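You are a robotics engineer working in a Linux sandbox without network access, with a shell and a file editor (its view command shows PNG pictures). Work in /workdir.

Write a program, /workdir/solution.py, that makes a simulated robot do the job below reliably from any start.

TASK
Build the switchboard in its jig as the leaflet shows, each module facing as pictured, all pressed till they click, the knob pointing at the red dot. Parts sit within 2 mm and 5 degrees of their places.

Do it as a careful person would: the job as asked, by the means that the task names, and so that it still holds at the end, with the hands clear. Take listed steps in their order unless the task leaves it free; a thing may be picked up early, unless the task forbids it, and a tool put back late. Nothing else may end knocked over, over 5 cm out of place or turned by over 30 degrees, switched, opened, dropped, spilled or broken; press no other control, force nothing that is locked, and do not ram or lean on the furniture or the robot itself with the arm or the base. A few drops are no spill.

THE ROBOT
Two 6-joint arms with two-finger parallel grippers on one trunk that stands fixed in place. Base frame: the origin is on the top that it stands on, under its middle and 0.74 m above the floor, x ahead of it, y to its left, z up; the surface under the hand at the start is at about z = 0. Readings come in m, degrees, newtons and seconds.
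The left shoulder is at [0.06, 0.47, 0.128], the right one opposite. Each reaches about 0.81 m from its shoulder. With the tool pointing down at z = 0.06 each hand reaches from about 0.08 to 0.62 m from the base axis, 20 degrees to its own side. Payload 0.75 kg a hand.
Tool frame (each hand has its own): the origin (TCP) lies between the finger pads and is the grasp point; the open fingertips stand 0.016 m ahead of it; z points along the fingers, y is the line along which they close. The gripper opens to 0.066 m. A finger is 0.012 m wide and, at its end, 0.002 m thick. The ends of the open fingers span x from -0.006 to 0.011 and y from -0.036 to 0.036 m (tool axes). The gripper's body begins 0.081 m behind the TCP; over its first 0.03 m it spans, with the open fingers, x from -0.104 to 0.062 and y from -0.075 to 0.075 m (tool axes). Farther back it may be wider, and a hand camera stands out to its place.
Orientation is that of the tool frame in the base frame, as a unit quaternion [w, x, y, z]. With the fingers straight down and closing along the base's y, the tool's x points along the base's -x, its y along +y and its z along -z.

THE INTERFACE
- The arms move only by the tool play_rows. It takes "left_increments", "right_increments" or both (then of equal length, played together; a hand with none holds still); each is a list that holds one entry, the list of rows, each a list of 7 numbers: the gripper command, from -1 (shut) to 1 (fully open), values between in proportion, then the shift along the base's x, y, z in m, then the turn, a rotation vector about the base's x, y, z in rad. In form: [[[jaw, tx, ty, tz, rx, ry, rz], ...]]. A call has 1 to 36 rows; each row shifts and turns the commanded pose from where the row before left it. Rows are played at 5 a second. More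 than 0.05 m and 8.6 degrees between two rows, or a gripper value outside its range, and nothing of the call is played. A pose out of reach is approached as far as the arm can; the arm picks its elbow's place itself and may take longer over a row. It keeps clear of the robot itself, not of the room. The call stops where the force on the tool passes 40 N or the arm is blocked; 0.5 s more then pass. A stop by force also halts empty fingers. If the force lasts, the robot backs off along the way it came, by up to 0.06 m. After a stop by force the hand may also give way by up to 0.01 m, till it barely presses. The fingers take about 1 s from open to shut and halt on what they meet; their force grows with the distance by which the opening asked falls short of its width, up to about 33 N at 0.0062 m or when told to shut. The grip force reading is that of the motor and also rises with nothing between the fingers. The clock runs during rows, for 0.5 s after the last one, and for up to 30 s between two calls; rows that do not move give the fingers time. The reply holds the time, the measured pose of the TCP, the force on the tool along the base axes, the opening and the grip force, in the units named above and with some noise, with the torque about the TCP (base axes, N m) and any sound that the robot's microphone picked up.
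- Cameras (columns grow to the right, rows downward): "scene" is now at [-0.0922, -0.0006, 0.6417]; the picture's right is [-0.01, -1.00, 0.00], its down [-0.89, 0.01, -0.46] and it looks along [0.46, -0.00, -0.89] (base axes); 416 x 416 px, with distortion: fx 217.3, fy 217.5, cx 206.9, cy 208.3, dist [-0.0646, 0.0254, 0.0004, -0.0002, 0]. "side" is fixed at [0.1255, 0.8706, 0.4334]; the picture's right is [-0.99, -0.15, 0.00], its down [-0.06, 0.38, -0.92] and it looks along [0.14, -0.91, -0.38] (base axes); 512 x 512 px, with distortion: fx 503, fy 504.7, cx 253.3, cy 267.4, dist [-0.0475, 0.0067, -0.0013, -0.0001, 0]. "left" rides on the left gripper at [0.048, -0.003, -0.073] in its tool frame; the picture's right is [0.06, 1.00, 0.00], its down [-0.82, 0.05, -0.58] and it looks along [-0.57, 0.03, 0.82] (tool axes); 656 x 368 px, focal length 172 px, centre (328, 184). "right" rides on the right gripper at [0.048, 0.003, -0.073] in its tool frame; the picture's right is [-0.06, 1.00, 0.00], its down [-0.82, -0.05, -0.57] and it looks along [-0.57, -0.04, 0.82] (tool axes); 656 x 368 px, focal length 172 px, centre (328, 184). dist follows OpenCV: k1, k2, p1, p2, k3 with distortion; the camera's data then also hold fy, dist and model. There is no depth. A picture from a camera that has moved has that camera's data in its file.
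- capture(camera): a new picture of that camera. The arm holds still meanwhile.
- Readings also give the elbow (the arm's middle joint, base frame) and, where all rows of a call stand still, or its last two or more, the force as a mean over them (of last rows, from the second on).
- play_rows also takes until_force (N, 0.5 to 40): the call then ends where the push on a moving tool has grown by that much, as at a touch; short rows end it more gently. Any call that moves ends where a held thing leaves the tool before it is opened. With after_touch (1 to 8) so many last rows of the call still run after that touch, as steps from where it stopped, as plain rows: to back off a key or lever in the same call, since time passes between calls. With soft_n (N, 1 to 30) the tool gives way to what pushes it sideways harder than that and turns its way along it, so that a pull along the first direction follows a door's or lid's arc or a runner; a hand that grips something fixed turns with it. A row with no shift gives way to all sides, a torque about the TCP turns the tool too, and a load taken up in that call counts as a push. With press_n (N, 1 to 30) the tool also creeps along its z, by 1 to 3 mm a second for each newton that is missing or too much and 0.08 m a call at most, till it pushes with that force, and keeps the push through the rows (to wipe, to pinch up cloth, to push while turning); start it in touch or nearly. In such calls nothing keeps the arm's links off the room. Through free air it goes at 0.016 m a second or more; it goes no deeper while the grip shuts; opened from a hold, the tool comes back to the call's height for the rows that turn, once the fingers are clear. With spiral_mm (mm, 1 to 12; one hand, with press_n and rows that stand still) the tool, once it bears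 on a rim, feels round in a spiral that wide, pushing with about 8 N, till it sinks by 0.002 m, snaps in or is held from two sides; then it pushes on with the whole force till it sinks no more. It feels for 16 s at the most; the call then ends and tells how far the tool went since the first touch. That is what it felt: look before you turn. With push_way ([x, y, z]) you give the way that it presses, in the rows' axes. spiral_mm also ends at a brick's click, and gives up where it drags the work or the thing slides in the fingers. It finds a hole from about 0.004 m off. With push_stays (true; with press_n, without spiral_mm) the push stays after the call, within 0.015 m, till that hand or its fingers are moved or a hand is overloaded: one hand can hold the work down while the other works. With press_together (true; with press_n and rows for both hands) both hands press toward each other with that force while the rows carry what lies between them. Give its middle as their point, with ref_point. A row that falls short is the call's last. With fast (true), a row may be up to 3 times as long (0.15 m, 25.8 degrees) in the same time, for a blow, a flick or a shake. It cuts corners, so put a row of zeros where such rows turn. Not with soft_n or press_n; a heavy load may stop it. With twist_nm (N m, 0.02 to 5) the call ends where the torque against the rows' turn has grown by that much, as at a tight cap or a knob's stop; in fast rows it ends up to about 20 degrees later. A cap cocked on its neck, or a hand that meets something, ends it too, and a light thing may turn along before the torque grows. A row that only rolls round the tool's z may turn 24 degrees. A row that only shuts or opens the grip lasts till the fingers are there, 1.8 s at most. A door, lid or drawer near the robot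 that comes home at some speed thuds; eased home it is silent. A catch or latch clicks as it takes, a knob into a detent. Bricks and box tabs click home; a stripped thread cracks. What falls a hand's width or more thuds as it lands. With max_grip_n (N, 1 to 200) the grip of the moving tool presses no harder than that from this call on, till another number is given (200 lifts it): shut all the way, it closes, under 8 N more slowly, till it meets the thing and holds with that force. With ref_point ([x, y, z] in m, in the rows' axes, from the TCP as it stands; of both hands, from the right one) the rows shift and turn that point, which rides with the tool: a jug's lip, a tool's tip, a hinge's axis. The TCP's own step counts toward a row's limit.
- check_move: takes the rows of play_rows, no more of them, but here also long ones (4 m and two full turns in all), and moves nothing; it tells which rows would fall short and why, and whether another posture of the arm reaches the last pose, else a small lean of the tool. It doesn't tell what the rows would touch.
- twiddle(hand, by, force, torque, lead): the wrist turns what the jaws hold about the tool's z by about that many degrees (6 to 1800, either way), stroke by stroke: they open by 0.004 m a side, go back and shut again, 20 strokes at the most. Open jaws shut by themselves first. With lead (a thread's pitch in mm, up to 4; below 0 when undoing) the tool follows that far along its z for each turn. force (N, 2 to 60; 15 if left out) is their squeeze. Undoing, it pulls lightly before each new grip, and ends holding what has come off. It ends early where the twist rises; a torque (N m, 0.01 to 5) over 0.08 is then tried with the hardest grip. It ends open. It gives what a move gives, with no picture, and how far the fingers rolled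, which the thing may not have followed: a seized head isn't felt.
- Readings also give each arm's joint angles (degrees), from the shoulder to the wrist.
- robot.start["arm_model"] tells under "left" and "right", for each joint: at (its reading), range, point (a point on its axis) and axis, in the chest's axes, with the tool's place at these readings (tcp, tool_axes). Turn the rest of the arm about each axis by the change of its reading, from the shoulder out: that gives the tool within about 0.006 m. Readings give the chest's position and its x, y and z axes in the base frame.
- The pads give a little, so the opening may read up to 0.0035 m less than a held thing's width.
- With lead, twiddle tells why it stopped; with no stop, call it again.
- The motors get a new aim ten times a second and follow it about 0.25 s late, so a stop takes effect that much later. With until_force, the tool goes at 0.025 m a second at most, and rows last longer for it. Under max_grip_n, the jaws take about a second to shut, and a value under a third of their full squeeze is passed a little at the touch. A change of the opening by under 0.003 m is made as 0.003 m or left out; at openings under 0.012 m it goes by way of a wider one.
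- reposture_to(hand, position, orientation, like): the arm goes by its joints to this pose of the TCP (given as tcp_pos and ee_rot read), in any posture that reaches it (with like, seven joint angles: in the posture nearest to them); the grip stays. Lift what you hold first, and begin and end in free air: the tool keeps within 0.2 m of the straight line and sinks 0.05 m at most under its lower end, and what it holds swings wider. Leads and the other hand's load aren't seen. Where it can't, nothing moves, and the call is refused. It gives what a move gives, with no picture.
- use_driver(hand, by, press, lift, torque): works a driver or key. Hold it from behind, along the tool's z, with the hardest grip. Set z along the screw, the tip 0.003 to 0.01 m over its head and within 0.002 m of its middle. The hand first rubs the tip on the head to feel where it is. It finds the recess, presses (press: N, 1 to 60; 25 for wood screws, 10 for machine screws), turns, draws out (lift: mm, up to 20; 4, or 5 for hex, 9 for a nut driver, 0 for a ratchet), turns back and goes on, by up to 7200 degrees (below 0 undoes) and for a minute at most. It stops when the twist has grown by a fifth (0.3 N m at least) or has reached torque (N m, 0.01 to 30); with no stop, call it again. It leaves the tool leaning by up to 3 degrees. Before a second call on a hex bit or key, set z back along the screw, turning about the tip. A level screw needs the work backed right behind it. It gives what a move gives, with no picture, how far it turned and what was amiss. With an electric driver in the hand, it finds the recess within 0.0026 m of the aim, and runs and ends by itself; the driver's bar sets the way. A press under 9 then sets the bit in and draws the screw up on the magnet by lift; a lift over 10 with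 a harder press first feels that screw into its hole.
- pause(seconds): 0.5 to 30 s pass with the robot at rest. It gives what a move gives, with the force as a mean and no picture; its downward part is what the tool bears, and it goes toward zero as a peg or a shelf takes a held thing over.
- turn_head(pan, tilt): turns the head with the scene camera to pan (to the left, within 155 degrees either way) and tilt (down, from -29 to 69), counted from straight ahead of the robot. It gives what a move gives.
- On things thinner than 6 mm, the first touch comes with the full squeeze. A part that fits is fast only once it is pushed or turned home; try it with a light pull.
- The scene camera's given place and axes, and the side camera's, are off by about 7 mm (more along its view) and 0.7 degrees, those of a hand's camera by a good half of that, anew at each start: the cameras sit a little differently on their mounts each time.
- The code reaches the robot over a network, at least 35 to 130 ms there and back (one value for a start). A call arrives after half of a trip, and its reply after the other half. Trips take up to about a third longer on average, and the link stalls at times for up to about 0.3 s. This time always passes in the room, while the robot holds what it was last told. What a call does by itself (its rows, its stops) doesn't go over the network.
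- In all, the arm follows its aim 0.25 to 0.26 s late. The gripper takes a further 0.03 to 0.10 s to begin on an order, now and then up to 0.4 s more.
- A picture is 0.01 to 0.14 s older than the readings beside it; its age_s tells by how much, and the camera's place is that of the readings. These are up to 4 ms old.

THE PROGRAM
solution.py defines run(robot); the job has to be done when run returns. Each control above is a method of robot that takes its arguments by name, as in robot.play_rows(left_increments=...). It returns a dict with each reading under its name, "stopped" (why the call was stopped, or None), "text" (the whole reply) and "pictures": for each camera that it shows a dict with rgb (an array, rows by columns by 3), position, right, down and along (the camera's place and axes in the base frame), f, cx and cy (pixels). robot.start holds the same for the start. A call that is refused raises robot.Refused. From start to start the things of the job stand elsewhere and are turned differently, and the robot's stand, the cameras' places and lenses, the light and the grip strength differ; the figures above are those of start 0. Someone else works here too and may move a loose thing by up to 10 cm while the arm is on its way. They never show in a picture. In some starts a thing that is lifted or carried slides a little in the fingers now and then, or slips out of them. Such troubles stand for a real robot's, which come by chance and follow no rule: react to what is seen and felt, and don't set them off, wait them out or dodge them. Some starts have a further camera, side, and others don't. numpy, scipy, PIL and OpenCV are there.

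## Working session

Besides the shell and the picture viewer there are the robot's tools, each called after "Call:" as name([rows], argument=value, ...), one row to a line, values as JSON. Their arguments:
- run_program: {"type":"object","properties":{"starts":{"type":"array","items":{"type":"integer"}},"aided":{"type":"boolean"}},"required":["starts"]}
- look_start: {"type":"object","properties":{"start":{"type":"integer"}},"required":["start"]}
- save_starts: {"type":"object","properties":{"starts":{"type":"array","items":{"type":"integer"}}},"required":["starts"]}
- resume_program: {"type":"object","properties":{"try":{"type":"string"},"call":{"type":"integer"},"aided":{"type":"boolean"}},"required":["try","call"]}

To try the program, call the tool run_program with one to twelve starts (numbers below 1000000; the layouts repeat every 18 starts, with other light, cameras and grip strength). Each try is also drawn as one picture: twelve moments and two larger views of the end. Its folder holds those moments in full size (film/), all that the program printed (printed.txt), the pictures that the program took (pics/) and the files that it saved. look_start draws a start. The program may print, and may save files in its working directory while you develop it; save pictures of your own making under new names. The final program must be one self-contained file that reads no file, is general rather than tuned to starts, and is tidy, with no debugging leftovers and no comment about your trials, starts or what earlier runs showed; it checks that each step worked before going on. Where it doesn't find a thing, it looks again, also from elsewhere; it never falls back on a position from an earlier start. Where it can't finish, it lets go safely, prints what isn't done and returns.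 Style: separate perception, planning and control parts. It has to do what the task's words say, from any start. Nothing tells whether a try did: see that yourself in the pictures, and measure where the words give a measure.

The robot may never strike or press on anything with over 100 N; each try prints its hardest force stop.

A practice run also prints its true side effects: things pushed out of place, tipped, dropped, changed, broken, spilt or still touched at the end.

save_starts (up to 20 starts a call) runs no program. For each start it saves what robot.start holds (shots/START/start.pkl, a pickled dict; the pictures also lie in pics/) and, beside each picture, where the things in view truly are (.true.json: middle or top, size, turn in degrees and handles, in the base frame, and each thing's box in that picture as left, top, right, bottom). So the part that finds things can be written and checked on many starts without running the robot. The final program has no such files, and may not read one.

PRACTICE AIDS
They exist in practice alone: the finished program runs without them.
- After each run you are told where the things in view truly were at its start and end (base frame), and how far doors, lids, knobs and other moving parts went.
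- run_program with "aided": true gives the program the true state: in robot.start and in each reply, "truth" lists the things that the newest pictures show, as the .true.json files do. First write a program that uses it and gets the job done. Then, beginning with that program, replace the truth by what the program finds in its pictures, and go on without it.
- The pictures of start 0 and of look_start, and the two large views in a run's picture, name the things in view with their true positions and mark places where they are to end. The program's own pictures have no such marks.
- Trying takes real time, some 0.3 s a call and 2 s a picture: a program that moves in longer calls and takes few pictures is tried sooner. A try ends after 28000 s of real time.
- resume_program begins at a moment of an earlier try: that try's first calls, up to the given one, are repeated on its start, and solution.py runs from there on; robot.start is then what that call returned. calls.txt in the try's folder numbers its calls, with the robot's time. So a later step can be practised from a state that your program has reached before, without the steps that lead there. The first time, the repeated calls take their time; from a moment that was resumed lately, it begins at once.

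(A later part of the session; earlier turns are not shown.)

```bash
cd /workdir && cat src/i_job.py
```

```text
# ======================================================================================
# Control: taking the hands about the bench
# ======================================================================================

class Driver:
    """Moves one arm at a time along clear routes, the other one parked."""

    def __init__(self, bench):
        self.bench = bench

    def travel(self, arm, goal, opening=None):
        for other in self.bench.arms:
            if other is not arm:
                self.park(other)
        self._drive(arm, goal, arm.jaw if opening is None else opening)

    def park(self, arm):
        if not arm.parked:
            self._drive(arm, pose(arm.chain.shoulder * (1, 1, 0) + (0.25, 0, 0.26), DOWN), arm.jaw)
            arm.parked = True

    def back_off(self, arm, way, distance):
        arm.go(shifted(arm.tool, way * distance), stride=12 * MM)

    def _drive(self, arm, goal, opening):
        load = part_balls(arm.part.shape, inverse(arm.grasp.tool)) if arm.part else None
        path = self.bench.room(arm, arm.part).route(goal, max(opening, arm.opening), load)
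        if path is None:
            raise Mishap("no clear way")
        arm.jaw, arm.parked = opening, False
        arm.follow_joints(path, rest=1)


# ======================================================================================
# Control: looking for things
# ======================================================================================

HEAD_POSES = ((0, 62), (-25, 55), (25, 55), (0, 48), (0, 69))
TIME_ALLOWED = 3000.0


class Scout:
    """Takes pictures and keeps the bench's knowledge up to date with them."""

    def __init__(self, robot, bench, driver):
        self.robot, self.bench, self.driver = robot, bench, driver
        self.examined = []

    def check_time(self):
        if max(arm.clock for arm in self.bench.arms) > TIME_ALLOWED:
            raise Unfinished("the job has taken too long")

    def find_jig(self):
        for head in HEAD_POSES:
            view = self._scene(*head)
            jig = find_large(view, "jig", (0.28, 0, 0), 0.35)
            leaflet = find_leaflet(view, jig.frame) if jig else None
            if leaflet is not None:
                self.bench.set_jig(jig, leaflet)
                self.bench.places = self._take_in(view).table_places(0.03)
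                return
        raise Unfinished("the jig and its leaflet were not found")

    def calibrate(self, arm):
        """Learns how the arm and its camera differ from their readings, by views of the jig."""
        jig, best_mount = self.bench.jig, 0.0
        for tool in calibration_poses(self.bench.room(arm), jig.frame):
            self.driver.travel(arm, tool, FULL_OPENING)
            picture = arm.capture()
            if not arm.model.sightings and best_mount < 0.9:
                mount, agreement = find_mount(picture, arm.stated_mount, arm.opening)
                if agreement > best_mount:
                    arm.mount, best_mount = mount, agreement
                if best_mount < 0.7:
                    continue
            view = arm.view(picture)
            fit = find_jig_closely(view, jig.frame, rough=len(arm.model.sightings) < 2)
            if fit.agreement > 0.7:
                doubt = np.linalg.inv(fit.information + np.linalg.inv(spread(0.05, 20 * DEG))) + spread(0.6 * MM, 0.25 * DEG)
                arm.model.learn(arm.joints, inverse(arm.tool) @ fit.frame, jig.frame, doubt)

    def take_stock(self):
        """Looks closely at the specks, as long as they may be parts that are missing."""
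        while self._inspect_next(self.bench.missing(), 0.2):
            pass

    def find(self, kind):
        """The known loose parts of a kind, nearest first, or else one that further looks turn up."""
        searches, self.examined = self._searches(), []
        while not (parts := [part for part in self.bench.loose if part.kind == kind]):
            if not self._inspect_next({kind}, 0.1) and not next(searches, False):
                raise Unfinished(f"the {kind} was not found")
        return sorted(parts, key=lambda part: length(part.middle - self.bench.jig.middle))

    def track(self, arm, part, reach):
        """Looks at a part before the hand. Tells whether it is much as it was thought to be."""
        view, others, on_board = arm.look(), self.bench.solids(part), self.bench.on_board(part)
        doubt = spread(4 * MM + reach / 2, (4 if on_board else 1.5) * DEG, 6 * DEG, 5 * MM)
        seen = refit(view, Part(part.kind, part.frame if on_board else settled(part.frame)), doubt, reach, others)
        if seen and seen.score < 0.85 and part.kind in LARGE_KINDS:  # It may have been moved along its length.
            found = recognise(view, [part.kind], part.middle * (1, 1, 0), 0.13, others)
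            found = found and refit(view, found, doubt, 0, others)
            seen = found if found and found.score > seen.score + 0.05 else seen
        if seen is None:
            self.bench.forget(part)
            raise Mishap(f"the {part.kind} is not where it was")
        change = difference(seen.frame, part.frame)
        leeway = 0.35 if on_board else 1.0
        as_thought = seen.kind == part.kind and max(length(change[:3]) / (15 * MM), length(change[3:]) / (12 * DEG)) < leeway
        part.kind, part.frame = seen.kind, seen.frame
        return as_thought

    def check_hold(self, arm, view, others):
        """Measures how the part sits in the fingers."""
        part = arm.part
        part.frame = arm.tool @ inverse(arm.grasp.tool)
        seen = refit_held(view, part, arm.tool, others) if arm.has_hold else None
        if seen is None:
            arm.grasp = Grasp(arm.grasp.tool, arm.grasp.width, arm.grasp.opening, rough=True)
            raise Mishap(f"the {part.kind} is not in the fingers as it should be")
        part.frame = seen.frame
        arm.grasp = grasp_as_held(part.kind, inverse(part.frame) @ arm.tool)

    def sight(self, arm, board, insist=True):
        """Looks at the board and at any held part. Gives the board's pose as this picture has it."""
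        view = arm.look()
        if arm.part:
            self.check_hold(arm, view, [(self.bench.board_shape, board)])
        return self._fit_board(view, board, arm.part, insist)

    def sight_laid(self, arm, part, board):
        """Measures how a part lies on the board."""
        view = arm.look()
        board = self._fit_board(view, board, None)
        as_seen = board @ inverse(self.bench.jig.frame)
        seen = refit(view, Part(part.kind, as_seen @ part.frame), spread(1 * MM, 1.5 * DEG, height=4 * MM), 7 * MM,
                     [(self.bench.board_shape, board)])
        if seen is None:
            self.bench.forget(part)
            raise Mishap(f"the {part.kind} is not seen on the board")
        part.kind, part.frame = seen.kind, inverse(as_seen) @ seen.frame

    def _fit_board(self, view, board, held, insist=True):
        """The board's pose in a view. If it is not seen clearly, that is a mishap or else the old pose stands."""
        as_seen = board @ inverse(self.bench.jig.frame)
        others = [part.solid if part is held else (part.shape, as_seen @ part.frame)
                  for part in self.bench.loose if part is held or self.bench.on_board(part)]
        shape, doubt = self.bench.board_shape, spread(4 * MM, 1 * DEG)
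        fit = fit_edges(view, shape, board, doubt, others, (9, 6, 4, 2))
        if fit.agreement > 0.5 or fit_edges(view, shape, fit.frame, doubt, others, (2,), shadowed=True).agreement > 0.75:
            return fit.frame
        if insist:
            raise Mishap("the board is not seen clearly")
        return board

    def _scene(self, pan, tilt):
        for arm in self.bench.arms:
            self.driver.park(arm)
        self.robot.turn_head(pan=pan, tilt=tilt)
        return View(self.robot.capture(camera="scene")["pictures"]["scene"])

    def _take_in(self, view):
        """Notes the large parts and the specks in a view of the whole table."""
        for kind in sorted(self.bench.missing() & set(LARGE_KINDS)):
            part = find_large(view, kind, (0.25, 0, 0), 0.55)
            self.bench.loose += [part] if part else []
        top = TopView(view, self.bench.cover())
        self.bench.specks, self.examined = [speck for speck in self.bench.specks if speck.score > 1], []
        self._note_specks(top)
        return top

    def _note_specks(self, top):
        """Adds the specks that are neither known parts, nor examined, nor noted more clearly already."""
        settled_places = self.examined + [part.middle for part in self.bench.loose if part.shape.radius < SMALL]
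        for kinds, specks in ((MODULE_KINDS, top.light_specks()), (("knob",), top.dark_specks())):
            for score, place in specks:
                twins = [speck for speck in self.bench.specks if speck.kinds == kinds and length(speck.middle - place) < 0.035]
                if all(length((other - place)[:2]) > 0.028 for other in settled_places) and all(
                        twin.score < score for twin in twins):
                    self.bench.specks = [speck for speck in self.bench.specks if speck not in twins]
                    self.bench.specks.append(Speck(place, kinds, min(score, 1.0)))

    def _searches(self):
        """Ever wider ways of turning up specks."""
        for head in HEAD_POSES[:3]:
            self._take_in(self._scene(*head))
            yield True
        for x in (-0.06, 0.06):
            self.bench.specks.append(Speck(carry(self.bench.jig.frame, x * X), tuple(self.bench.missing()), 0.15, MODULE_TOP * MM))
            yield True
        for part in [part for part in self.bench.loose if part.kind in MODULE_KINDS]:
            self.bench.forget(part)
        yield True
        spots = []
        for place in sorted(self.bench.places, key=lambda place: length(place - self.bench.jig.middle)):
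            spots += [place] if all(length(place - spot) > 0.14 for spot in spots) else []
        for spot in spots:
            self.bench.specks.append(Speck(spot, tuple(self.bench.missing()), 0.15))
            yield True

    def _inspect_next(self, kinds, least_score):
        """Looks at the likeliest speck that may be of these kinds. Tells whether there was one."""
        specks = [speck for speck in self.bench.specks if kinds & set(speck.kinds) and speck.score > least_score]
        if not specks:
            return False
        self.check_time()
        active = [arm.tool[:3, 3] for arm in self.bench.arms if not arm.parked] or [self.bench.jig.middle]
        speck = max(specks, key=lambda speck: min(speck.score, 0.4) + (speck.score > 1) - 0.3 * length(speck.middle - active[0]))
        look = look_pose([self.bench.room(arm) for arm in self.bench.arms], speck.middle + speck.height * Z)
        try:
            if look is not None:
                with suppress(Shortfall):
                    self.driver.travel(*look, FULL_OPENING)
        finally:
            self.bench.specks.remove(speck)
            self.examined.append(speck.middle)
        if look is not None:
            view = look[0].look()
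            self._examine(view, speck)
            if speck.height:
                self._examine_board(view, speck)
        return True

    def _examine(self, view, speck):
        """Recognises what lies at and round a speck in a hand camera's view."""
        for kind in sorted(self.bench.missing() & set(speck.kinds) & set(LARGE_KINDS)):
            part = recognise(view, [kind], speck.middle, 0.13, self.bench.solids())
            self.bench.loose += [part] if part else []
        low, high = speck.middle[:2] - 0.2, speck.middle[:2] + 0.2
        top = TopView(view, self.bench.cover(), low, high)
        for kinds, found in ((MODULE_KINDS, top.light_specks()), (("knob",), top.dark_specks())):
            for _, place in sorted(found, key=lambda each: -each[0]):
                taken = any(part.hull.distance(place + 0.01 * Z) < 5 * MM for part in self.bench.loose)
                if length(place - speck.middle) < 0.06 and not taken and self.bench.missing() & set(kinds):
                    part = recognise(view, kinds, place, 0.02, self.bench.solids())
                    if part and (shows_whole(view, part) or length((part.middle - speck.middle)[:2]) < 0.02):
                        self.bench.add_loose(part, shows_face(view, part))
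                    elif part:
                        self.bench.specks.append(Speck(part.middle, kinds, 2.0))
        self._note_specks(TopView(view, self.bench.cover(), low, high))

    def _examine_board(self, view, speck):
        """Recognises a missing part that has fallen on or against the board, near a speck."""
        for kind in sorted(self.bench.missing() & set(speck.kinds)):
            part = recognise_fallen(view, kind, speck.middle, 0.1, self.bench.solids())
            if part and part.kind in self.bench.missing():
                self.bench.add_loose(part, shows_face(view, part))
                board = self._fit_board(view, self.bench.jig.frame, None, insist=False)
                part.frame = self.bench.jig.frame @ inverse(board) @ part.frame


# ======================================================================================
# Control: handling the parts
# ======================================================================================

HARDEST_PUSH, HARDEST_READING = 30.0, 29.0


class Fitter:
    """Picks parts up, puts them down, and seats them."""

    def __init__(self, bench, driver, scout):
        self.bench, self.driver, self.scout = bench, driver, scout

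    def pick(self, part, arm, grasp):
        """Takes the part, unless it turns out to lie otherwise than the grasp was planned for."""
        self.driver.travel(arm, part.frame @ grasp.tool @ pose(-STANDOFF * Z), grasp.opening)
        if not self.scout.track(arm, part, 21 * MM):
            return
        arm.go(part.frame @ grasp.tool @ pose(-22 * MM * Z), stride=12 * MM, rest=1)
        if not self.scout.track(arm, part, 7 * MM):
            self.driver.back_off(arm, -arm.tool[:3, 2], STANDOFF / 2)
            return
        arm.go(part.frame @ grasp.tool, stride=4 * MM, rest=1)
        arm.set_jaw(0)
        if abs(arm.opening - grasp.width) > 5 * MM and not (grasp.rough and arm.opening > grasp.width):
            arm.set_jaw(grasp.opening)
            raise Mishap(f"the fingers missed the {part.kind}")
        arm.part, arm.grasp = part, grasp.as_taken(inverse(part.frame) @ arm.tool)
        arm.go(self.bench.room(arm).raised(arm.tool, LIFT), stride=10 * MM, rest=1)
        if not grasp.rough:
            self.scout.check_hold(arm, arm.look(), self.bench.solids(part))

    def slide(self, part, arm, tool, shift):
        """Draws a part along the table under the shut fingertips, unless it turns out to lie otherwise."""
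        room, middle = self.bench.room(arm), part.middle
        self.driver.travel(arm, room.raised(tool, LIFT), NEARLY_SHUT)
        if not self.scout.track(arm, part, 21 * MM):
            return
        tool = shifted(tool, part.middle - middle)
        arm.go(shifted(tool, 6 * MM * Z), stride=7 * MM, rest=1)
        bearing = self._lower(arm, 1.5 * MM)
        arm.follow(straight_path(bearing, shifted(bearing, shift), 4 * MM), rest=1, free=False)
        part.frame = shifted(part.frame, shift)
        arm.go(room.raised(arm.tool, LIFT), stride=10 * MM, rest=1)
        self.scout.track(arm, part, 21 * MM)

    def put_down(self, arm, frame):
        """Lowers the held part at a resting pose until the table bears it, and lets go."""
        part = arm.part
        self.driver.travel(arm, self.bench.room(arm).raised(frame @ arm.grasp.tool, LIFT))
        if not arm.has_hold:
            raise Mishap(f"the {part.kind} has left the fingers")
        arm.go(shifted(frame @ arm.grasp.tool, 10 * MM * Z), stride=7 * MM)
        self._lower(arm, 3 * MM)
        part.frame = settled(arm.tool @ inverse(arm.grasp.tool))
        if arm.grasp.rough:
            self.bench.forget(part)
        arm.follow([arm.tool], free=False)
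        self._let_go(arm, arm.grasp.opening)
        self.driver.back_off(arm, -arm.tool[:3, 2], STANDOFF)

    def seat(self, arm, seat):
        """Leads the held part into its seat and pushes it home, as far as the fingers can go with it."""
        part, board = arm.part, self.bench.jig.frame
        in_board = inverse(board) @ seat
        self.driver.travel(arm, self.bench.room(arm).raised(seat @ arm.grasp.tool, CARRYING_HEIGHT - seat[2, 3]))
        board = self._enter(arm, in_board, board)
        if part.kind != "plate":
            self._push(arm, board @ in_board @ arm.grasp.tool, 3 if part.kind == "grid" else HARDEST_PUSH)
        part.frame = seat
        if part.kind == "plate":  # The inner finger has little room until it is clear above the modules.
            self._let_go(arm, arm.opening + 4 * MM)
            self.driver.back_off(arm, Z, 7 * MM)
        self._let_go(arm, arm.opening + 10 * MM)
        self.driver.back_off(arm, Z, LIFT)
        if part.kind == "grid" or self.bench.clicks_owed() > 0:
            self.scout.sight_laid(arm, part, board)

    def secure(self, part, seat):
        """Makes sure that a part that lies in its seat is home, and that all parts before it still are."""
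        earlier = self.bench.fitted[1:] if any(arm.pops for arm in self.bench.arms) else []
        earlier.sort(key=lambda other: length(other.middle - part.middle), reverse=part.kind == "plate")
        for others, owed in ((earlier, 1), ([part, part] + earlier, 0)):
            for other in others:
                if self.bench.clicks_owed() > owed:
                    arm = self._press(other.kind, seat if other is part else other.frame)
        if self.bench.clicks_owed() > 0:
            self.scout.sight_laid(arm, part, self.bench.jig.frame)
            raise Mishap(f"the {part.kind} does not click home")
        self.bench.add_fitted(part, seat)

    def _enter(self, arm, in_board, board):
        """Tries until the held part is well into its seat. Gives the board's pose as last seen."""
        part, entry = arm.part, ENTRIES[arm.part.kind]
        board = self._sight_held(arm, board)
        _, way = entry.best_way(self.bench.room(arm, part, at_board=True), board @ in_board, arm.grasp)
        for offset in entry.aim_offsets:
            aimed = in_board @ shifted(way, offset)
            for _ in range(3):
                arm.go(board @ aimed[0] @ arm.grasp.tool, stride=8 * MM)
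                arm.go(board @ aimed[1] @ arm.grasp.tool, stride=4 * MM, rest=1)
                board = self._sight_held(arm, board)
                if length(difference(board @ aimed[1], part.frame)[:3]) < 4 * MM:
                    break
            tools = aimed @ arm.grasp.tool
            if part.kind == "plate":  # Any lower, the inner fingertip could wedge itself in beside a module.
                tools = kept_above(tools, (MODULE_TOP - 0.5) * MM)
            tools = board @ tools
            if part.kind == "knob":
                for tool in tools[2:]:
                    arm.nudge(tool)
            else:
                for tool in tools[2:Entry.FREE_KEYS]:
                    arm.go(tool, stride=2.5 * MM)
                arm.follow(tools[Entry.FREE_KEYS:], rest=1, free=False)
            board = self._sight_held(arm, board, insist=False)
            if entry.has_entered(inverse(board @ in_board) @ part.frame):
                return board
            arm.go(shifted(arm.tool, (way[1] - way[-1])[2, 3] * Z), stride=4 * MM)
        raise Mishap(f"the {part.kind} does not enter its seat")

    def _sight_held(self, arm, board, insist=True):
        """Looks at the held part and the board, and makes sure that the hold will still do."""
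        kind, before = arm.part.kind, arm.grasp.tool
        board = self.scout.sight(arm, board, insist)
        if not arm.grasp.seat_turns or length(difference(arm.grasp.tool, before)[3:]) > 30 * DEG:
            raise Mishap(f"the {kind} is not held fit for seating")
        return board

    @staticmethod
    def _lower(arm, step):
        """Lowers the tool in up to nine steps, until something holds it back. Gives the pose that it was sent to."""
        sent = arm.tool
        for _ in range(9):
            sent = shifted(sent, -step * Z)
            arm.follow([shifted(sent, step / 2 * Z), sent], free=False)
            if arm.tool[2, 3] > sent[2, 3] + 2.2 * MM:
                break
        return sent

    @staticmethod
    def _push(arm, home, hardest, rolling=0.0):
        """Takes the tool down to its home pose and bears down ever harder, until a click or a force limit.

        At each step it rolls by so much for each N m on it, which makes both fingertips bear alike.
        """
        clicks, unloaded = arm.clicks, arm.torque
        try:
            if arm.tool[2, 3] > home[2, 3] + 3 * MM:
                arm.go(shifted(home, 1 * MM * Z), stride=2.5 * MM, free=False)
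            for force in np.arange(3, hardest + 1, 3):
                if arm.clicks > clicks or arm.force[2] > HARDEST_READING:
                    break
                roll = rolling * (arm.torque - unloaded) @ home[:3, 0]
                home = home @ PINCH @ pose(rotation=spin(0, roll)) @ inverse(PINCH)
                arm.bear(home, [force - 1.5, force])
        except Mishap:
            if arm.tool[2, 3] > home[2, 3] + 4 * MM:
                raise

    def _press(self, kind, seat):
        """Presses the part in a seat with the fingertips. Gives the arm that did it."""
        press = press_pose([self.bench.room(arm, at_board=True) for arm in self.bench.arms], kind, seat)
        if press is None:
            raise Mishap(f"the {kind} cannot be reached")
        arm, home, opening = press
        self.driver.travel(arm, self.bench.room(arm).raised(home, LIFT), opening)
        arm.go(shifted(home, 24 * MM * Z), stride=8 * MM, rest=2)
        home = self.scout.sight(arm, self.bench.jig.frame) @ inverse(self.bench.jig.frame) @ home
        arm.go(shifted(home, 10 * MM * Z), stride=5 * MM)
        self._push(arm, home, HARDEST_PUSH, 1.5 * DEG * opening / FULL_OPENING)
        self.driver.back_off(arm, Z, LIFT)
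        return arm

    @staticmethod
    def _let_go(arm, opening):
        arm.part, arm.grasp = None, None
        arm.set_jaw(opening)


# ======================================================================================
# The job
# ======================================================================================

MOST_MOVES, MOST_MISHAPS = 12, 8


class Job:
    def __init__(self, robot):
        self.bench = Bench([Arm(robot, side) for side in ("left", "right")])
        self.driver = Driver(self.bench)
        self.scout = Scout(robot, self.bench, self.driver)
        self.fitter = Fitter(self.bench, self.driver, self.scout)

    def build(self):
        self._persist(self.scout.find_jig)
        for arm in self.bench.arms:
            self._persist(self.scout.calibrate, arm)
        self._persist(self.scout.take_stock)
        for kind, x, z in STEPS:
            self._persist(self._fit, kind, self.bench.jig.frame @ pose((x * MM, 0, z * MM)))

    def stand_back(self):
        """Puts down what is still held and takes both hands clear."""
        for arm in self.bench.arms:
            with suppress(Unfinished):
                self._persist(lambda: arm.part and self._set_aside(arm), tries=3)
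            with suppress(Unfinished):
                self._persist(self.driver.park, arm, tries=3)

    def _persist(self, action, *arguments, tries=MOST_MISHAPS):
        """Carries an action out, beginning it again after each mishap."""
        for _ in range(tries):
            try:
                return action(*arguments)
            except Mishap as mishap:
                print("Mishap:", mishap)
                with suppress(Mishap):
                    self._recover()
        raise Unfinished("too many mishaps")

    def _fit(self, kind, seat):
        """Makes moves until one more part is fitted."""
        count = len(self.bench.fitted)
        for _ in range(MOST_MOVES):
            self.scout.check_time()
            self._move(kind, seat)
            if len(self.bench.fitted) > count:
                return
        raise Mishap(f"the {kind} is not getting to its seat")

    def _move(self, kind, seat):
        """Takes a held part to its seat or to a place on the way, or secures one in its seat, or picks one up."""
        for arm in self.bench.arms:
            if arm.part:
                wanted = arm.part.kind == kind and not arm.grasp.rough
                target = MovePlanner(self.bench, arm.part, seat).destination(arm, arm.grasp) if wanted else None
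                if target is None:
                    return self._set_aside(arm)
                if np.allclose(target[:3, 3], seat[:3, 3]):
                    return self.fitter.seat(arm, target)
                return self.fitter.put_down(arm, target)
        for part, turn_angle in product(self.bench.loose, SEAT_TURNS.get(kind, (0,))):
            if part.kind == kind and lies_in(part, seat @ flat_pose(0, 0, 0, turn_angle)):
                return self.fitter.secure(part, seat @ flat_pose(0, 0, 0, turn_angle))
        return self._fetch(kind, seat)

    def _fetch(self, kind, seat):
        """Picks up a part of a kind, or else moves one to where it can be picked up."""
        planners = [MovePlanner(self.bench, part, seat) for part in self.scout.find(kind)]
        for plan, act in ((MovePlanner.first_grasp, self.fitter.pick), (MovePlanner.slide, self.fitter.slide),
                          (MovePlanner.rough_grasp, self.fitter.pick)):
            for planner in planners:
                if move := plan(planner):
                    return act(planner.part, *move)
        for planner in planners:
            self.bench.forget(planner.part)
        self.scout.take_stock()
        raise Mishap(f"the {kind} cannot be taken as it lies")

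    def _set_aside(self, arm):
        target = MovePlanner(self.bench, arm.part, self.bench.jig.frame).resting_pose(arm, arm.grasp)
        if target is None:
            raise Unfinished(f"there is no place for the {arm.part.kind}")
        self.fitter.put_down(arm, target)

    def _recover(self):
        """Notes a part that has left the fingers, and gets the working hand up and clear."""
        for arm in self.bench.arms:
            if arm.part and not arm.has_hold:
                arm.part.frame = arm.tool @ inverse(arm.grasp.tool)
                self.bench.forget(arm.part)
                arm.part, arm.grasp = None, None
            if not arm.parked and arm.tool[2, 3] < 0.11:
                arm.go(self.bench.room(arm).raised(arm.tool, min(0.12 - arm.tool[2, 3], 0.07)), stride=10 * MM)


def run(robot):
    job = Job(robot)
    try:
        job.build()
    except (Unfinished, robot.Refused) as reason:
        print("Not done:", ", ".join(step[0] for step in STEPS[len(job.bench.fitted):]), f"({reason})")
    job.stand_back()
```

```bash
cd /workdir && cat src/a_head.py src/b_shape.py src/c_parts.py
```

```text
"""Builds the switchboard in its jig with two soft arms and their hand cameras."""
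from contextlib import suppress
from copy import copy
from functools import cache, cached_property
from itertools import product

import cv2
import numpy as np
from scipy.spatial.transform import Rotation

MM = 1e-3
DEG = np.pi / 180
X, Y, Z = np.eye(3)


# ======================================================================================
# Geometry: poses are 4 x 4 matrices, lengths metres, angles radians
# ======================================================================================

def turn(vector):
    """The rotation matrix of a rotation vector."""
    return Rotation.from_rotvec(vector).as_matrix()


def turn_vector(matrix):
    """The rotation vector of a rotation matrix."""
    return Rotation.from_matrix(matrix).as_rotvec()


def pose(position=(0, 0, 0), rotation=np.eye(3)):
    """A pose, or an array of poses from arrays of positions and rotations."""
    position = np.asarray(position, float)
    result = np.zeros(np.broadcast_shapes(position.shape[:-1], rotation.shape[:-2]) + (4, 4))
    result[..., :3, :3], result[..., :3, 3], result[..., 3, 3] = rotation, position, 1
    return result


def flat_pose(x, y, z, yaw):
    return pose((x, y, z), turn(Z * yaw))


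def inverse(frame):
    return pose(-frame[:3, :3].T @ frame[:3, 3], frame[:3, :3].T)


def carry(frame, points):
    return np.asarray(points) @ frame[:3, :3].T + frame[:3, 3]


def difference(target, source):
    """The shift and turn, along the base axes, that take source to target."""
    rotation = target[..., :3, :3] @ np.swapaxes(source[..., :3, :3], -1, -2)
    return np.concatenate([target[..., :3, 3] - source[..., :3, 3], turn_vector(rotation)], axis=-1)


def moved(frame, step):
    """The frame after a shift and a turn about its own origin, both along the base axes."""
    return pose(frame[..., :3, 3] + step[..., :3], turn(step[..., 3:]) @ frame[..., :3, :3])


def shifted(frame, shift):
    return pose(frame[..., :3, 3] + shift, frame[..., :3, :3])


def straight_path(start, end, stride, swing=6 * DEG):
    """Poses from just after start to end, at most a stride and a swing apart."""
    step = difference(end, start)
    count = int(np.ceil(max(length(step[:3]) / stride, length(step[3:]) / swing, 1)))
    return moved(start, np.outer(np.arange(1, count + 1) / count, step))


def yaw_of(frame):
    """The heading of a thing, taken from its y axis, which is level in every resting pose."""
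    return np.arctan2(-frame[0, 1], frame[1, 1])


def wrap(angle, period=2 * np.pi):
    return (angle + period / 2) % period - period / 2


def unit(vectors):
    vectors = np.asarray(vectors, float)
    return vectors / np.maximum(np.linalg.norm(vectors, axis=-1, keepdims=True), 1e-12)


def length(vector):
    return float(np.linalg.norm(vector))
# ======================================================================================
# Shapes: things are sets of painted convex prisms
# ======================================================================================

# A paint's colour; its tint (see View.tints) facing up and in shade; how far these tints stray.
PAINTS = {
    "table": ((58, 100, 80), (0.04, 0.01, -0.05), (0.04, 0.01, -0.05), (0.14, 0.06, 0.30)),
    "white": ((185, 190, 186), (0.40, 0.13, 1.00), (0.35, 0.10, 0.50), (0.10, 0.06, 0.30)),
    "dark": ((40, 42, 48), (0.34, 0.18, -0.50), (0.22, 0.08, -1.20), (0.13, 0.08, 0.30)),
    "red": ((135, 35, 35), (1.60, 0.10, -0.10), (1.50, 0.03, -0.70), (0.35, 0.15, 0.45)),
    "grey": ((108, 116, 126), (0.36, 0.20, 0.30), (0.10, 0.11, -0.80), (0.08, 0.05, 0.30)),
    "cream": ((200, 192, 150), (0.48, -0.06, 0.70), (0.32, -0.20, -0.40), (0.08, 0.06, 0.25)),
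    "wood": ((140, 108, 62), (0.64, -0.24, 0.15), (0.73, -0.55, -0.50), (0.10, 0.14, 0.30)),
    "blue": ((42, 68, 120), (0.18, 0.47, 0.05), (0.30, 0.35, -0.80), (0.14, 0.10, 0.30)),
    "finger": ((12, 13, 13), (0.30, 0.10, -1.30), (0.30, 0.10, -1.30), (0.20, 0.10, 0.40)),
}
PAINT_INDEX = {name: index for index, name in enumerate(PAINTS)}
PAINT_COLOURS, LIT_TINTS, SHADED_TINTS, TINT_SPREADS = (np.array(column) for column in zip(*PAINTS.values()))
TABLE, WHITE, RED = (PAINT_INDEX[name] for name in ("table", "white", "red"))
TABLE_HUE, MOST_COLOUR_CAST = np.array([-0.48, -0.17]), np.array([0.16, 0.08, 0.6])


class Prism:
    """A convex solid between two outlines (anticlockwise, in mm) at heights zs, with round edges."""

    def __init__(self, lower, upper, zs, paint, fillet=0.0, frame=np.eye(4)):
        count = len(lower)
        rings = [np.c_[outline, np.full(count, z)] for outline, z in zip((lower, upper), zs)]
        self.corners = carry(frame, np.vstack(rings) * MM)
        self.paint = PAINT_INDEX[paint]
        self.fillet = fillet * MM
        sides = [(i, (i + 1) % count) for i in range(count)]
        self.faces = [[i, j, j + count, i + count] for i, j in sides]
        self.faces += [list(range(count))[::-1], list(range(count, 2 * count))]
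        first = self.corners[[face[:3] for face in self.faces]]
        self.normals = unit(np.cross(first[:, 1] - first[:, 0], first[:, 2] - first[:, 1]))
        self.offsets = np.sum(self.normals * first[:, 0], axis=1)
        self.edges = []
        for i, j in sides:
            self.edges += [(i, j, i, count), (i + count, j + count, i, count + 1), (j, j + count, i, j)]

    def placed(self, frame):
        other = copy(self)
        other.corners, other.normals = carry(frame, self.corners), self.normals @ frame[:3, :3].T
        other.offsets = self.offsets + other.normals @ frame[:3, 3]
        return other

    def distance(self, points):
        """About how far outside an array of points lies; negative inside."""
        beyond = points @ self.normals.T - self.offsets
        return np.linalg.norm(np.maximum(beyond, 0), axis=-1) + np.minimum(beyond.max(axis=-1), 0)

    def hides(self, eye, points, margin):
        """Which points the prism, grown by a margin, covers as seen from the eye."""
        slope = (points - eye) @ self.normals.T
        reach = (self.offsets + margin - self.normals @ eye) / np.where(slope == 0, 1e-12, slope)
        return np.where(slope < 0, reach, 0).max(axis=-1) < np.where(slope < 0, np.inf, reach).min(axis=-1)


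def rectangle(xs, ys):
    (x0, x1), (y0, y1) = sorted(xs), sorted(ys)
    return [(x0, y0), (x1, y0), (x1, y1), (x0, y1)]


def box(xs, ys, zs, paint, fillet=0.0, frame=np.eye(4)):
    return Prism(rectangle(xs, ys), rectangle(xs, ys), zs, paint, fillet, frame)


def disc(centre, diameter, zs, paint, sides=10, fillet=0.0):
    angles = np.arange(sides) * 2 * np.pi / sides
    radius = diameter / 2 / np.cos(np.pi / sides)
    outline = np.c_[np.cos(angles), np.sin(angles)] * radius + centre
    return Prism(outline, outline, zs, paint, fillet)


def span(size):
    return -size / 2, size / 2


def beam(start, end, width):
    """A square bar of a width in mm between two points."""
    along = unit(np.subtract(end, start))
    across = unit(np.cross(along, X if abs(along[0]) < 0.9 else Y))
    frame = pose(start, np.c_[across, np.cross(along, across), along])
    return box(span(width), span(width), (0, length(np.subtract(end, start)) / MM), "dark", frame=frame)


class Shape:
    """Prisms joined into one rigid thing, with points sampled along all their edges."""

    def __init__(self, prisms, spacing=2.0):
        self.prisms = prisms
        self.normals = np.vstack([prism.normals for prism in prisms])
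        self.offsets = np.concatenate([prism.offsets for prism in prisms])
        self.first_face = np.cumsum([0] + [len(prism.normals) for prism in prisms])[:-1]
        self.face_paint = np.concatenate([np.full(len(p.normals), p.paint) for p in prisms])
        self.corners = np.vstack([prism.corners for prism in prisms])
        self.centre, self.half = (self.corners.min(0) + self.corners.max(0)) / 2, np.ptp(self.corners, axis=0) / 2
        self.radius = np.linalg.norm(self.corners - self.centre, axis=1).max()
        self.hull = box(*np.c_[self.corners.min(0), self.corners.max(0)] / MM, "dark")
        samples = []
        for prism in prisms:
            for i, j, left, right in prism.edges:
                edge = prism.corners[j] - prism.corners[i]
                if length(edge) < 0.4 * MM:
                    continue
                count = max(1, round(length(edge) / (spacing * MM)))
                for share in (np.arange(count) + 0.5) / count:
                    samples.append(np.r_[prism.corners[i] + share * edge, unit(edge),
                                         prism.normals[left], prism.normals[right], prism.fillet])
        self.points, self.tangents, self.left, self.right, self.fillets = np.split(
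            np.array(samples), [3, 6, 9, 12], axis=1)

    def keep_edges(self, wanted):
        self.points, self.tangents, self.left, self.right, self.fillets = (
            column[wanted] for column in (self.points, self.tangents, self.left, self.right, self.fillets))

    def cast(self, origin, rays):
        """For unit rays from one origin: the distance to the shape (inf: a miss), the face hit."""
        distance, face = np.full(len(rays), np.inf), np.zeros(len(rays), int)
        towards = self.centre - origin
        near = np.flatnonzero(towards @ towards - (rays @ towards) ** 2 < self.radius ** 2)
        if len(near) == 0:
            return distance, face
        slope = rays[near] @ self.normals.T
        slope[np.abs(slope) < 1e-12] = 1e-12
        reach = (self.offsets - self.normals @ origin) / slope
        entering = np.where(slope < 0, reach, -np.inf)
        enter = np.maximum.reduceat(entering, self.first_face, axis=1)
        leave = np.minimum.reduceat(np.where(slope > 0, reach, np.inf), self.first_face, axis=1)
        distance[near] = np.where((enter < leave) & (enter > 0), enter, np.inf).min(axis=1)
        face[near] = np.argmax(entering == distance[near, None], axis=1)
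        return distance, face

    def edge_points(self, eye):
        """Where the edge samples appear from the eye, allowing for the rounding; which face it."""
        sight = eye - self.points
        left_seen = np.sum(self.left * sight, axis=1) > 0
        right_seen = np.sum(self.right * sight, axis=1) > 0
        outward = unit(self.left + self.right)
        grazing = unit(np.cross(self.tangents, sight))
        grazing *= np.sign(np.sum(grazing * outward, axis=1, keepdims=True))
        bulge = np.where((left_seen & right_seen)[:, None], outward, grazing)
        inset = outward / np.sum(outward * self.left, axis=1, keepdims=True)
        return self.points + self.fillets * (bulge - inset), left_seen | right_seen
# ======================================================================================
# The parts, in mm, each standing on z = 0 and facing +y as in the leaflet
# ======================================================================================

PITCH, SLOT_DEPTH, DIVIDER = 23.0, 42.1, 2.8
GRID_SIZE, PLATE_SIZE, PLATE_WINDOW = (208.0, 73.5, 10.0), (218.0, 86.0, 9.0), (185.0, 46.7)
JIG_SIZE, RAIL_TOP, STOP_TOP = (269.0, 115.2, 10.5), 30.0, 36.8
MODULE_HEIGHT, MODULE_LENGTH, NARROW, WIDE = 30.0, 45.0, 22.2, 45.2
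BODY_HEIGHT, BODY_LENGTH, CAP_OVERHANG = 18.0, 41.0, 1.3
KNOB_WIDTH, KNOB_HEIGHT, SHAFT_TOP = 25.0, 13.5, 38.0
LEAFLET_SIZE, LEAFLET_LEAN = (420.0, 300.0), pose(rotation=turn(X * -28 * DEG))
FINGER_TIP, FINGER_MIDDLE, FINGER_WIDTH, FOOT_SHADOW = 16.0, 3.4, 9.8, 0.6
FULL_OPENING, SMALL = 66 * MM, 50 * MM
PINCH = pose((FINGER_MIDDLE * MM, 0, FINGER_TIP * MM))


def frame_prisms(size, window, paint):
    zs = (FOOT_SHADOW, size[2])
    return ([box(span(size[0]), (s * window[1] / 2, s * size[1] / 2), zs, paint) for s in (1, -1)]
            + [box((s * window[0] / 2, s * size[0] / 2), span(window[1]), zs, paint) for s in (1, -1)])


def grid_prisms():
    dividers = [box(np.add(span(DIVIDER), k * PITCH), span(SLOT_DEPTH), (FOOT_SHADOW, GRID_SIZE[2]), "grey")
                for k in (-3, -2, -1, 0, 2)]
    return frame_prisms(GRID_SIZE, (8 * PITCH - DIVIDER, SLOT_DEPTH), "grey") + dividers


def jig_prisms():
    prisms = [box(span(JIG_SIZE[0]), span(JIG_SIZE[1]), (2.5, JIG_SIZE[2]), "wood", 1.2)]
    for s in (1, -1):
        prisms.append(box(span(230), (s * 23.5, s * 48.0), (JIG_SIZE[2], RAIL_TOP + 0.7), "wood", 1.2))
        for t in (1, -1):
            prisms.append(box((t * 104.6, t * 115.7), (s * 24, s * 47.7), (RAIL_TOP + 0.7, STOP_TOP), "blue", 2))
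            prisms.append(box((t * 85.1, t * 104.6), (s * 37.3, s * 47.7), (RAIL_TOP + 0.7, STOP_TOP), "blue", 2))
    return prisms


def module_prisms(width):
    return [box(span(width), span(MODULE_LENGTH), (BODY_HEIGHT, MODULE_HEIGHT), "white", 0.6),
            box(span(width - 2 * CAP_OVERHANG), span(BODY_LENGTH), (0, BODY_HEIGHT), "dark", 0.7)]


def printed_dot(centre, diameter, paint):
    return disc(centre, diameter, (MODULE_HEIGHT, MODULE_HEIGHT + 0.1), paint)


def make_shapes():
    paddle = pose((0, 0, 32.4 * MM), turn(X * 5.4 * DEG))
    scale = [printed_dot((17.5 * np.sin(k * np.pi / 3), 17.5 * np.cos(k * np.pi / 3)), 1.4 + 0.45 * k, "dark")
             for k in range(1, 5)]
    return {
        "jig": Shape(jig_prisms(), 3.0),
        "grid": Shape(grid_prisms(), 3.0),
        "plate": Shape(frame_prisms(PLATE_SIZE, PLATE_WINDOW, "cream"), 3.0),
        "pilot": Shape(module_prisms(NARROW) + [box(span(13.4), span(29.6), (30, 32.2), "red", 0.5)], 1.5),
        "rocker": Shape(module_prisms(NARROW) + [
            box(span(17.1), span(38.2), (-4, 0), "white", 0.3, paddle),
            box(span(11.9), (11.2, 17.1), (0, 0.1), "red", 0, paddle)], 1.5),
        "regulator": Shape(module_prisms(WIDE) + scale + [
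            disc((0, 0), 5.6, (MODULE_HEIGHT, SHAFT_TOP), "dark", 12),
            printed_dot((0, 17.5), 4.5, "red")], 1.5),
        "outlet": Shape(module_prisms(WIDE) + [
            printed_dot((0, 12), 8, "dark"),
            printed_dot((9.6, -9.2), 5.6, "dark"), printed_dot((-9.6, -9.2), 5.6, "dark")], 1.5),
        "knob": Shape([disc((0, 0), KNOB_WIDTH, (0, KNOB_HEIGHT), "dark", 32, 0.8),
                       box(span(2.6), (1.0, 11.6), (KNOB_HEIGHT, KNOB_HEIGHT + 0.4), "white")], 1.0),
    }


def finger_prisms(opening):
    """The wedges of both fingers in the tool frame."""
    half = opening / 2 / MM
    return [Prism(rectangle((-16.6, 16.0), (s * (half + 4.2), s * (half + 21.2))),
                  rectangle((-1.5, 8.3), (s * half, s * (half + 1.7))), (-25, FINGER_TIP), "finger")
            for s in (1, -1)]


def knuckle_prisms(opening):
    """The thick roots of the fingers, which fill much of a hand camera's picture."""
    half = opening / 2 / MM
    return [Prism(rectangle((-30, 25), (s * (half + 6), s * (half + 70))),
                  rectangle((-16.6, 19), (s * (half + 3), s * (half + 70))), (-66, -22), "finger")
            for s in (1, -1)]


SHAPES = make_shapes()
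NARROW_KINDS, WIDE_KINDS, LARGE_KINDS = ("rocker", "pilot"), ("outlet", "regulator"), ("grid", "plate")
MODULE_KINDS = NARROW_KINDS + WIDE_KINDS
RESTS = {"upright": np.eye(3), "left side": turn(Y * 85 * DEG), "right side": turn(Y * -85 * DEG),
         "near end": turn(X * 85 * DEG), "far end": turn(X * -85 * DEG), "face down": turn(Y * np.pi)}


def resting(kind, rest, places, yaws, tilt=0 * X):
    """The poses of a part that rests with its middle over the given places (x, y, z of its support)."""
    shape, rotation = SHAPES[kind], turn(tilt) @ RESTS[rest]
    lift = np.r_[-(rotation @ shape.centre)[:2], -(shape.corners @ rotation[2]).min()]
    return pose(places, turn(np.multiply.outer(yaws, Z))) @ pose(lift, rotation)


def rest_of(frame):
    """The name of the resting pose that is nearest to a pose."""
    return max(RESTS, key=lambda rest: RESTS[rest][2] @ frame[2, :3])


def lookalikes(kind):
    """The kinds, each with a turn about z, that share their outline with a kind."""
    if kind in WIDE_KINDS:
        return [(other, quarter * np.pi / 2) for other in WIDE_KINDS for quarter in range(4)]
    if kind in NARROW_KINDS:
        return [("pilot", 0), ("rocker", 0), ("rocker", np.pi)]
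    return [(kind, 0), (kind, np.pi)] if kind == "grid" else [(kind, 0)]
```

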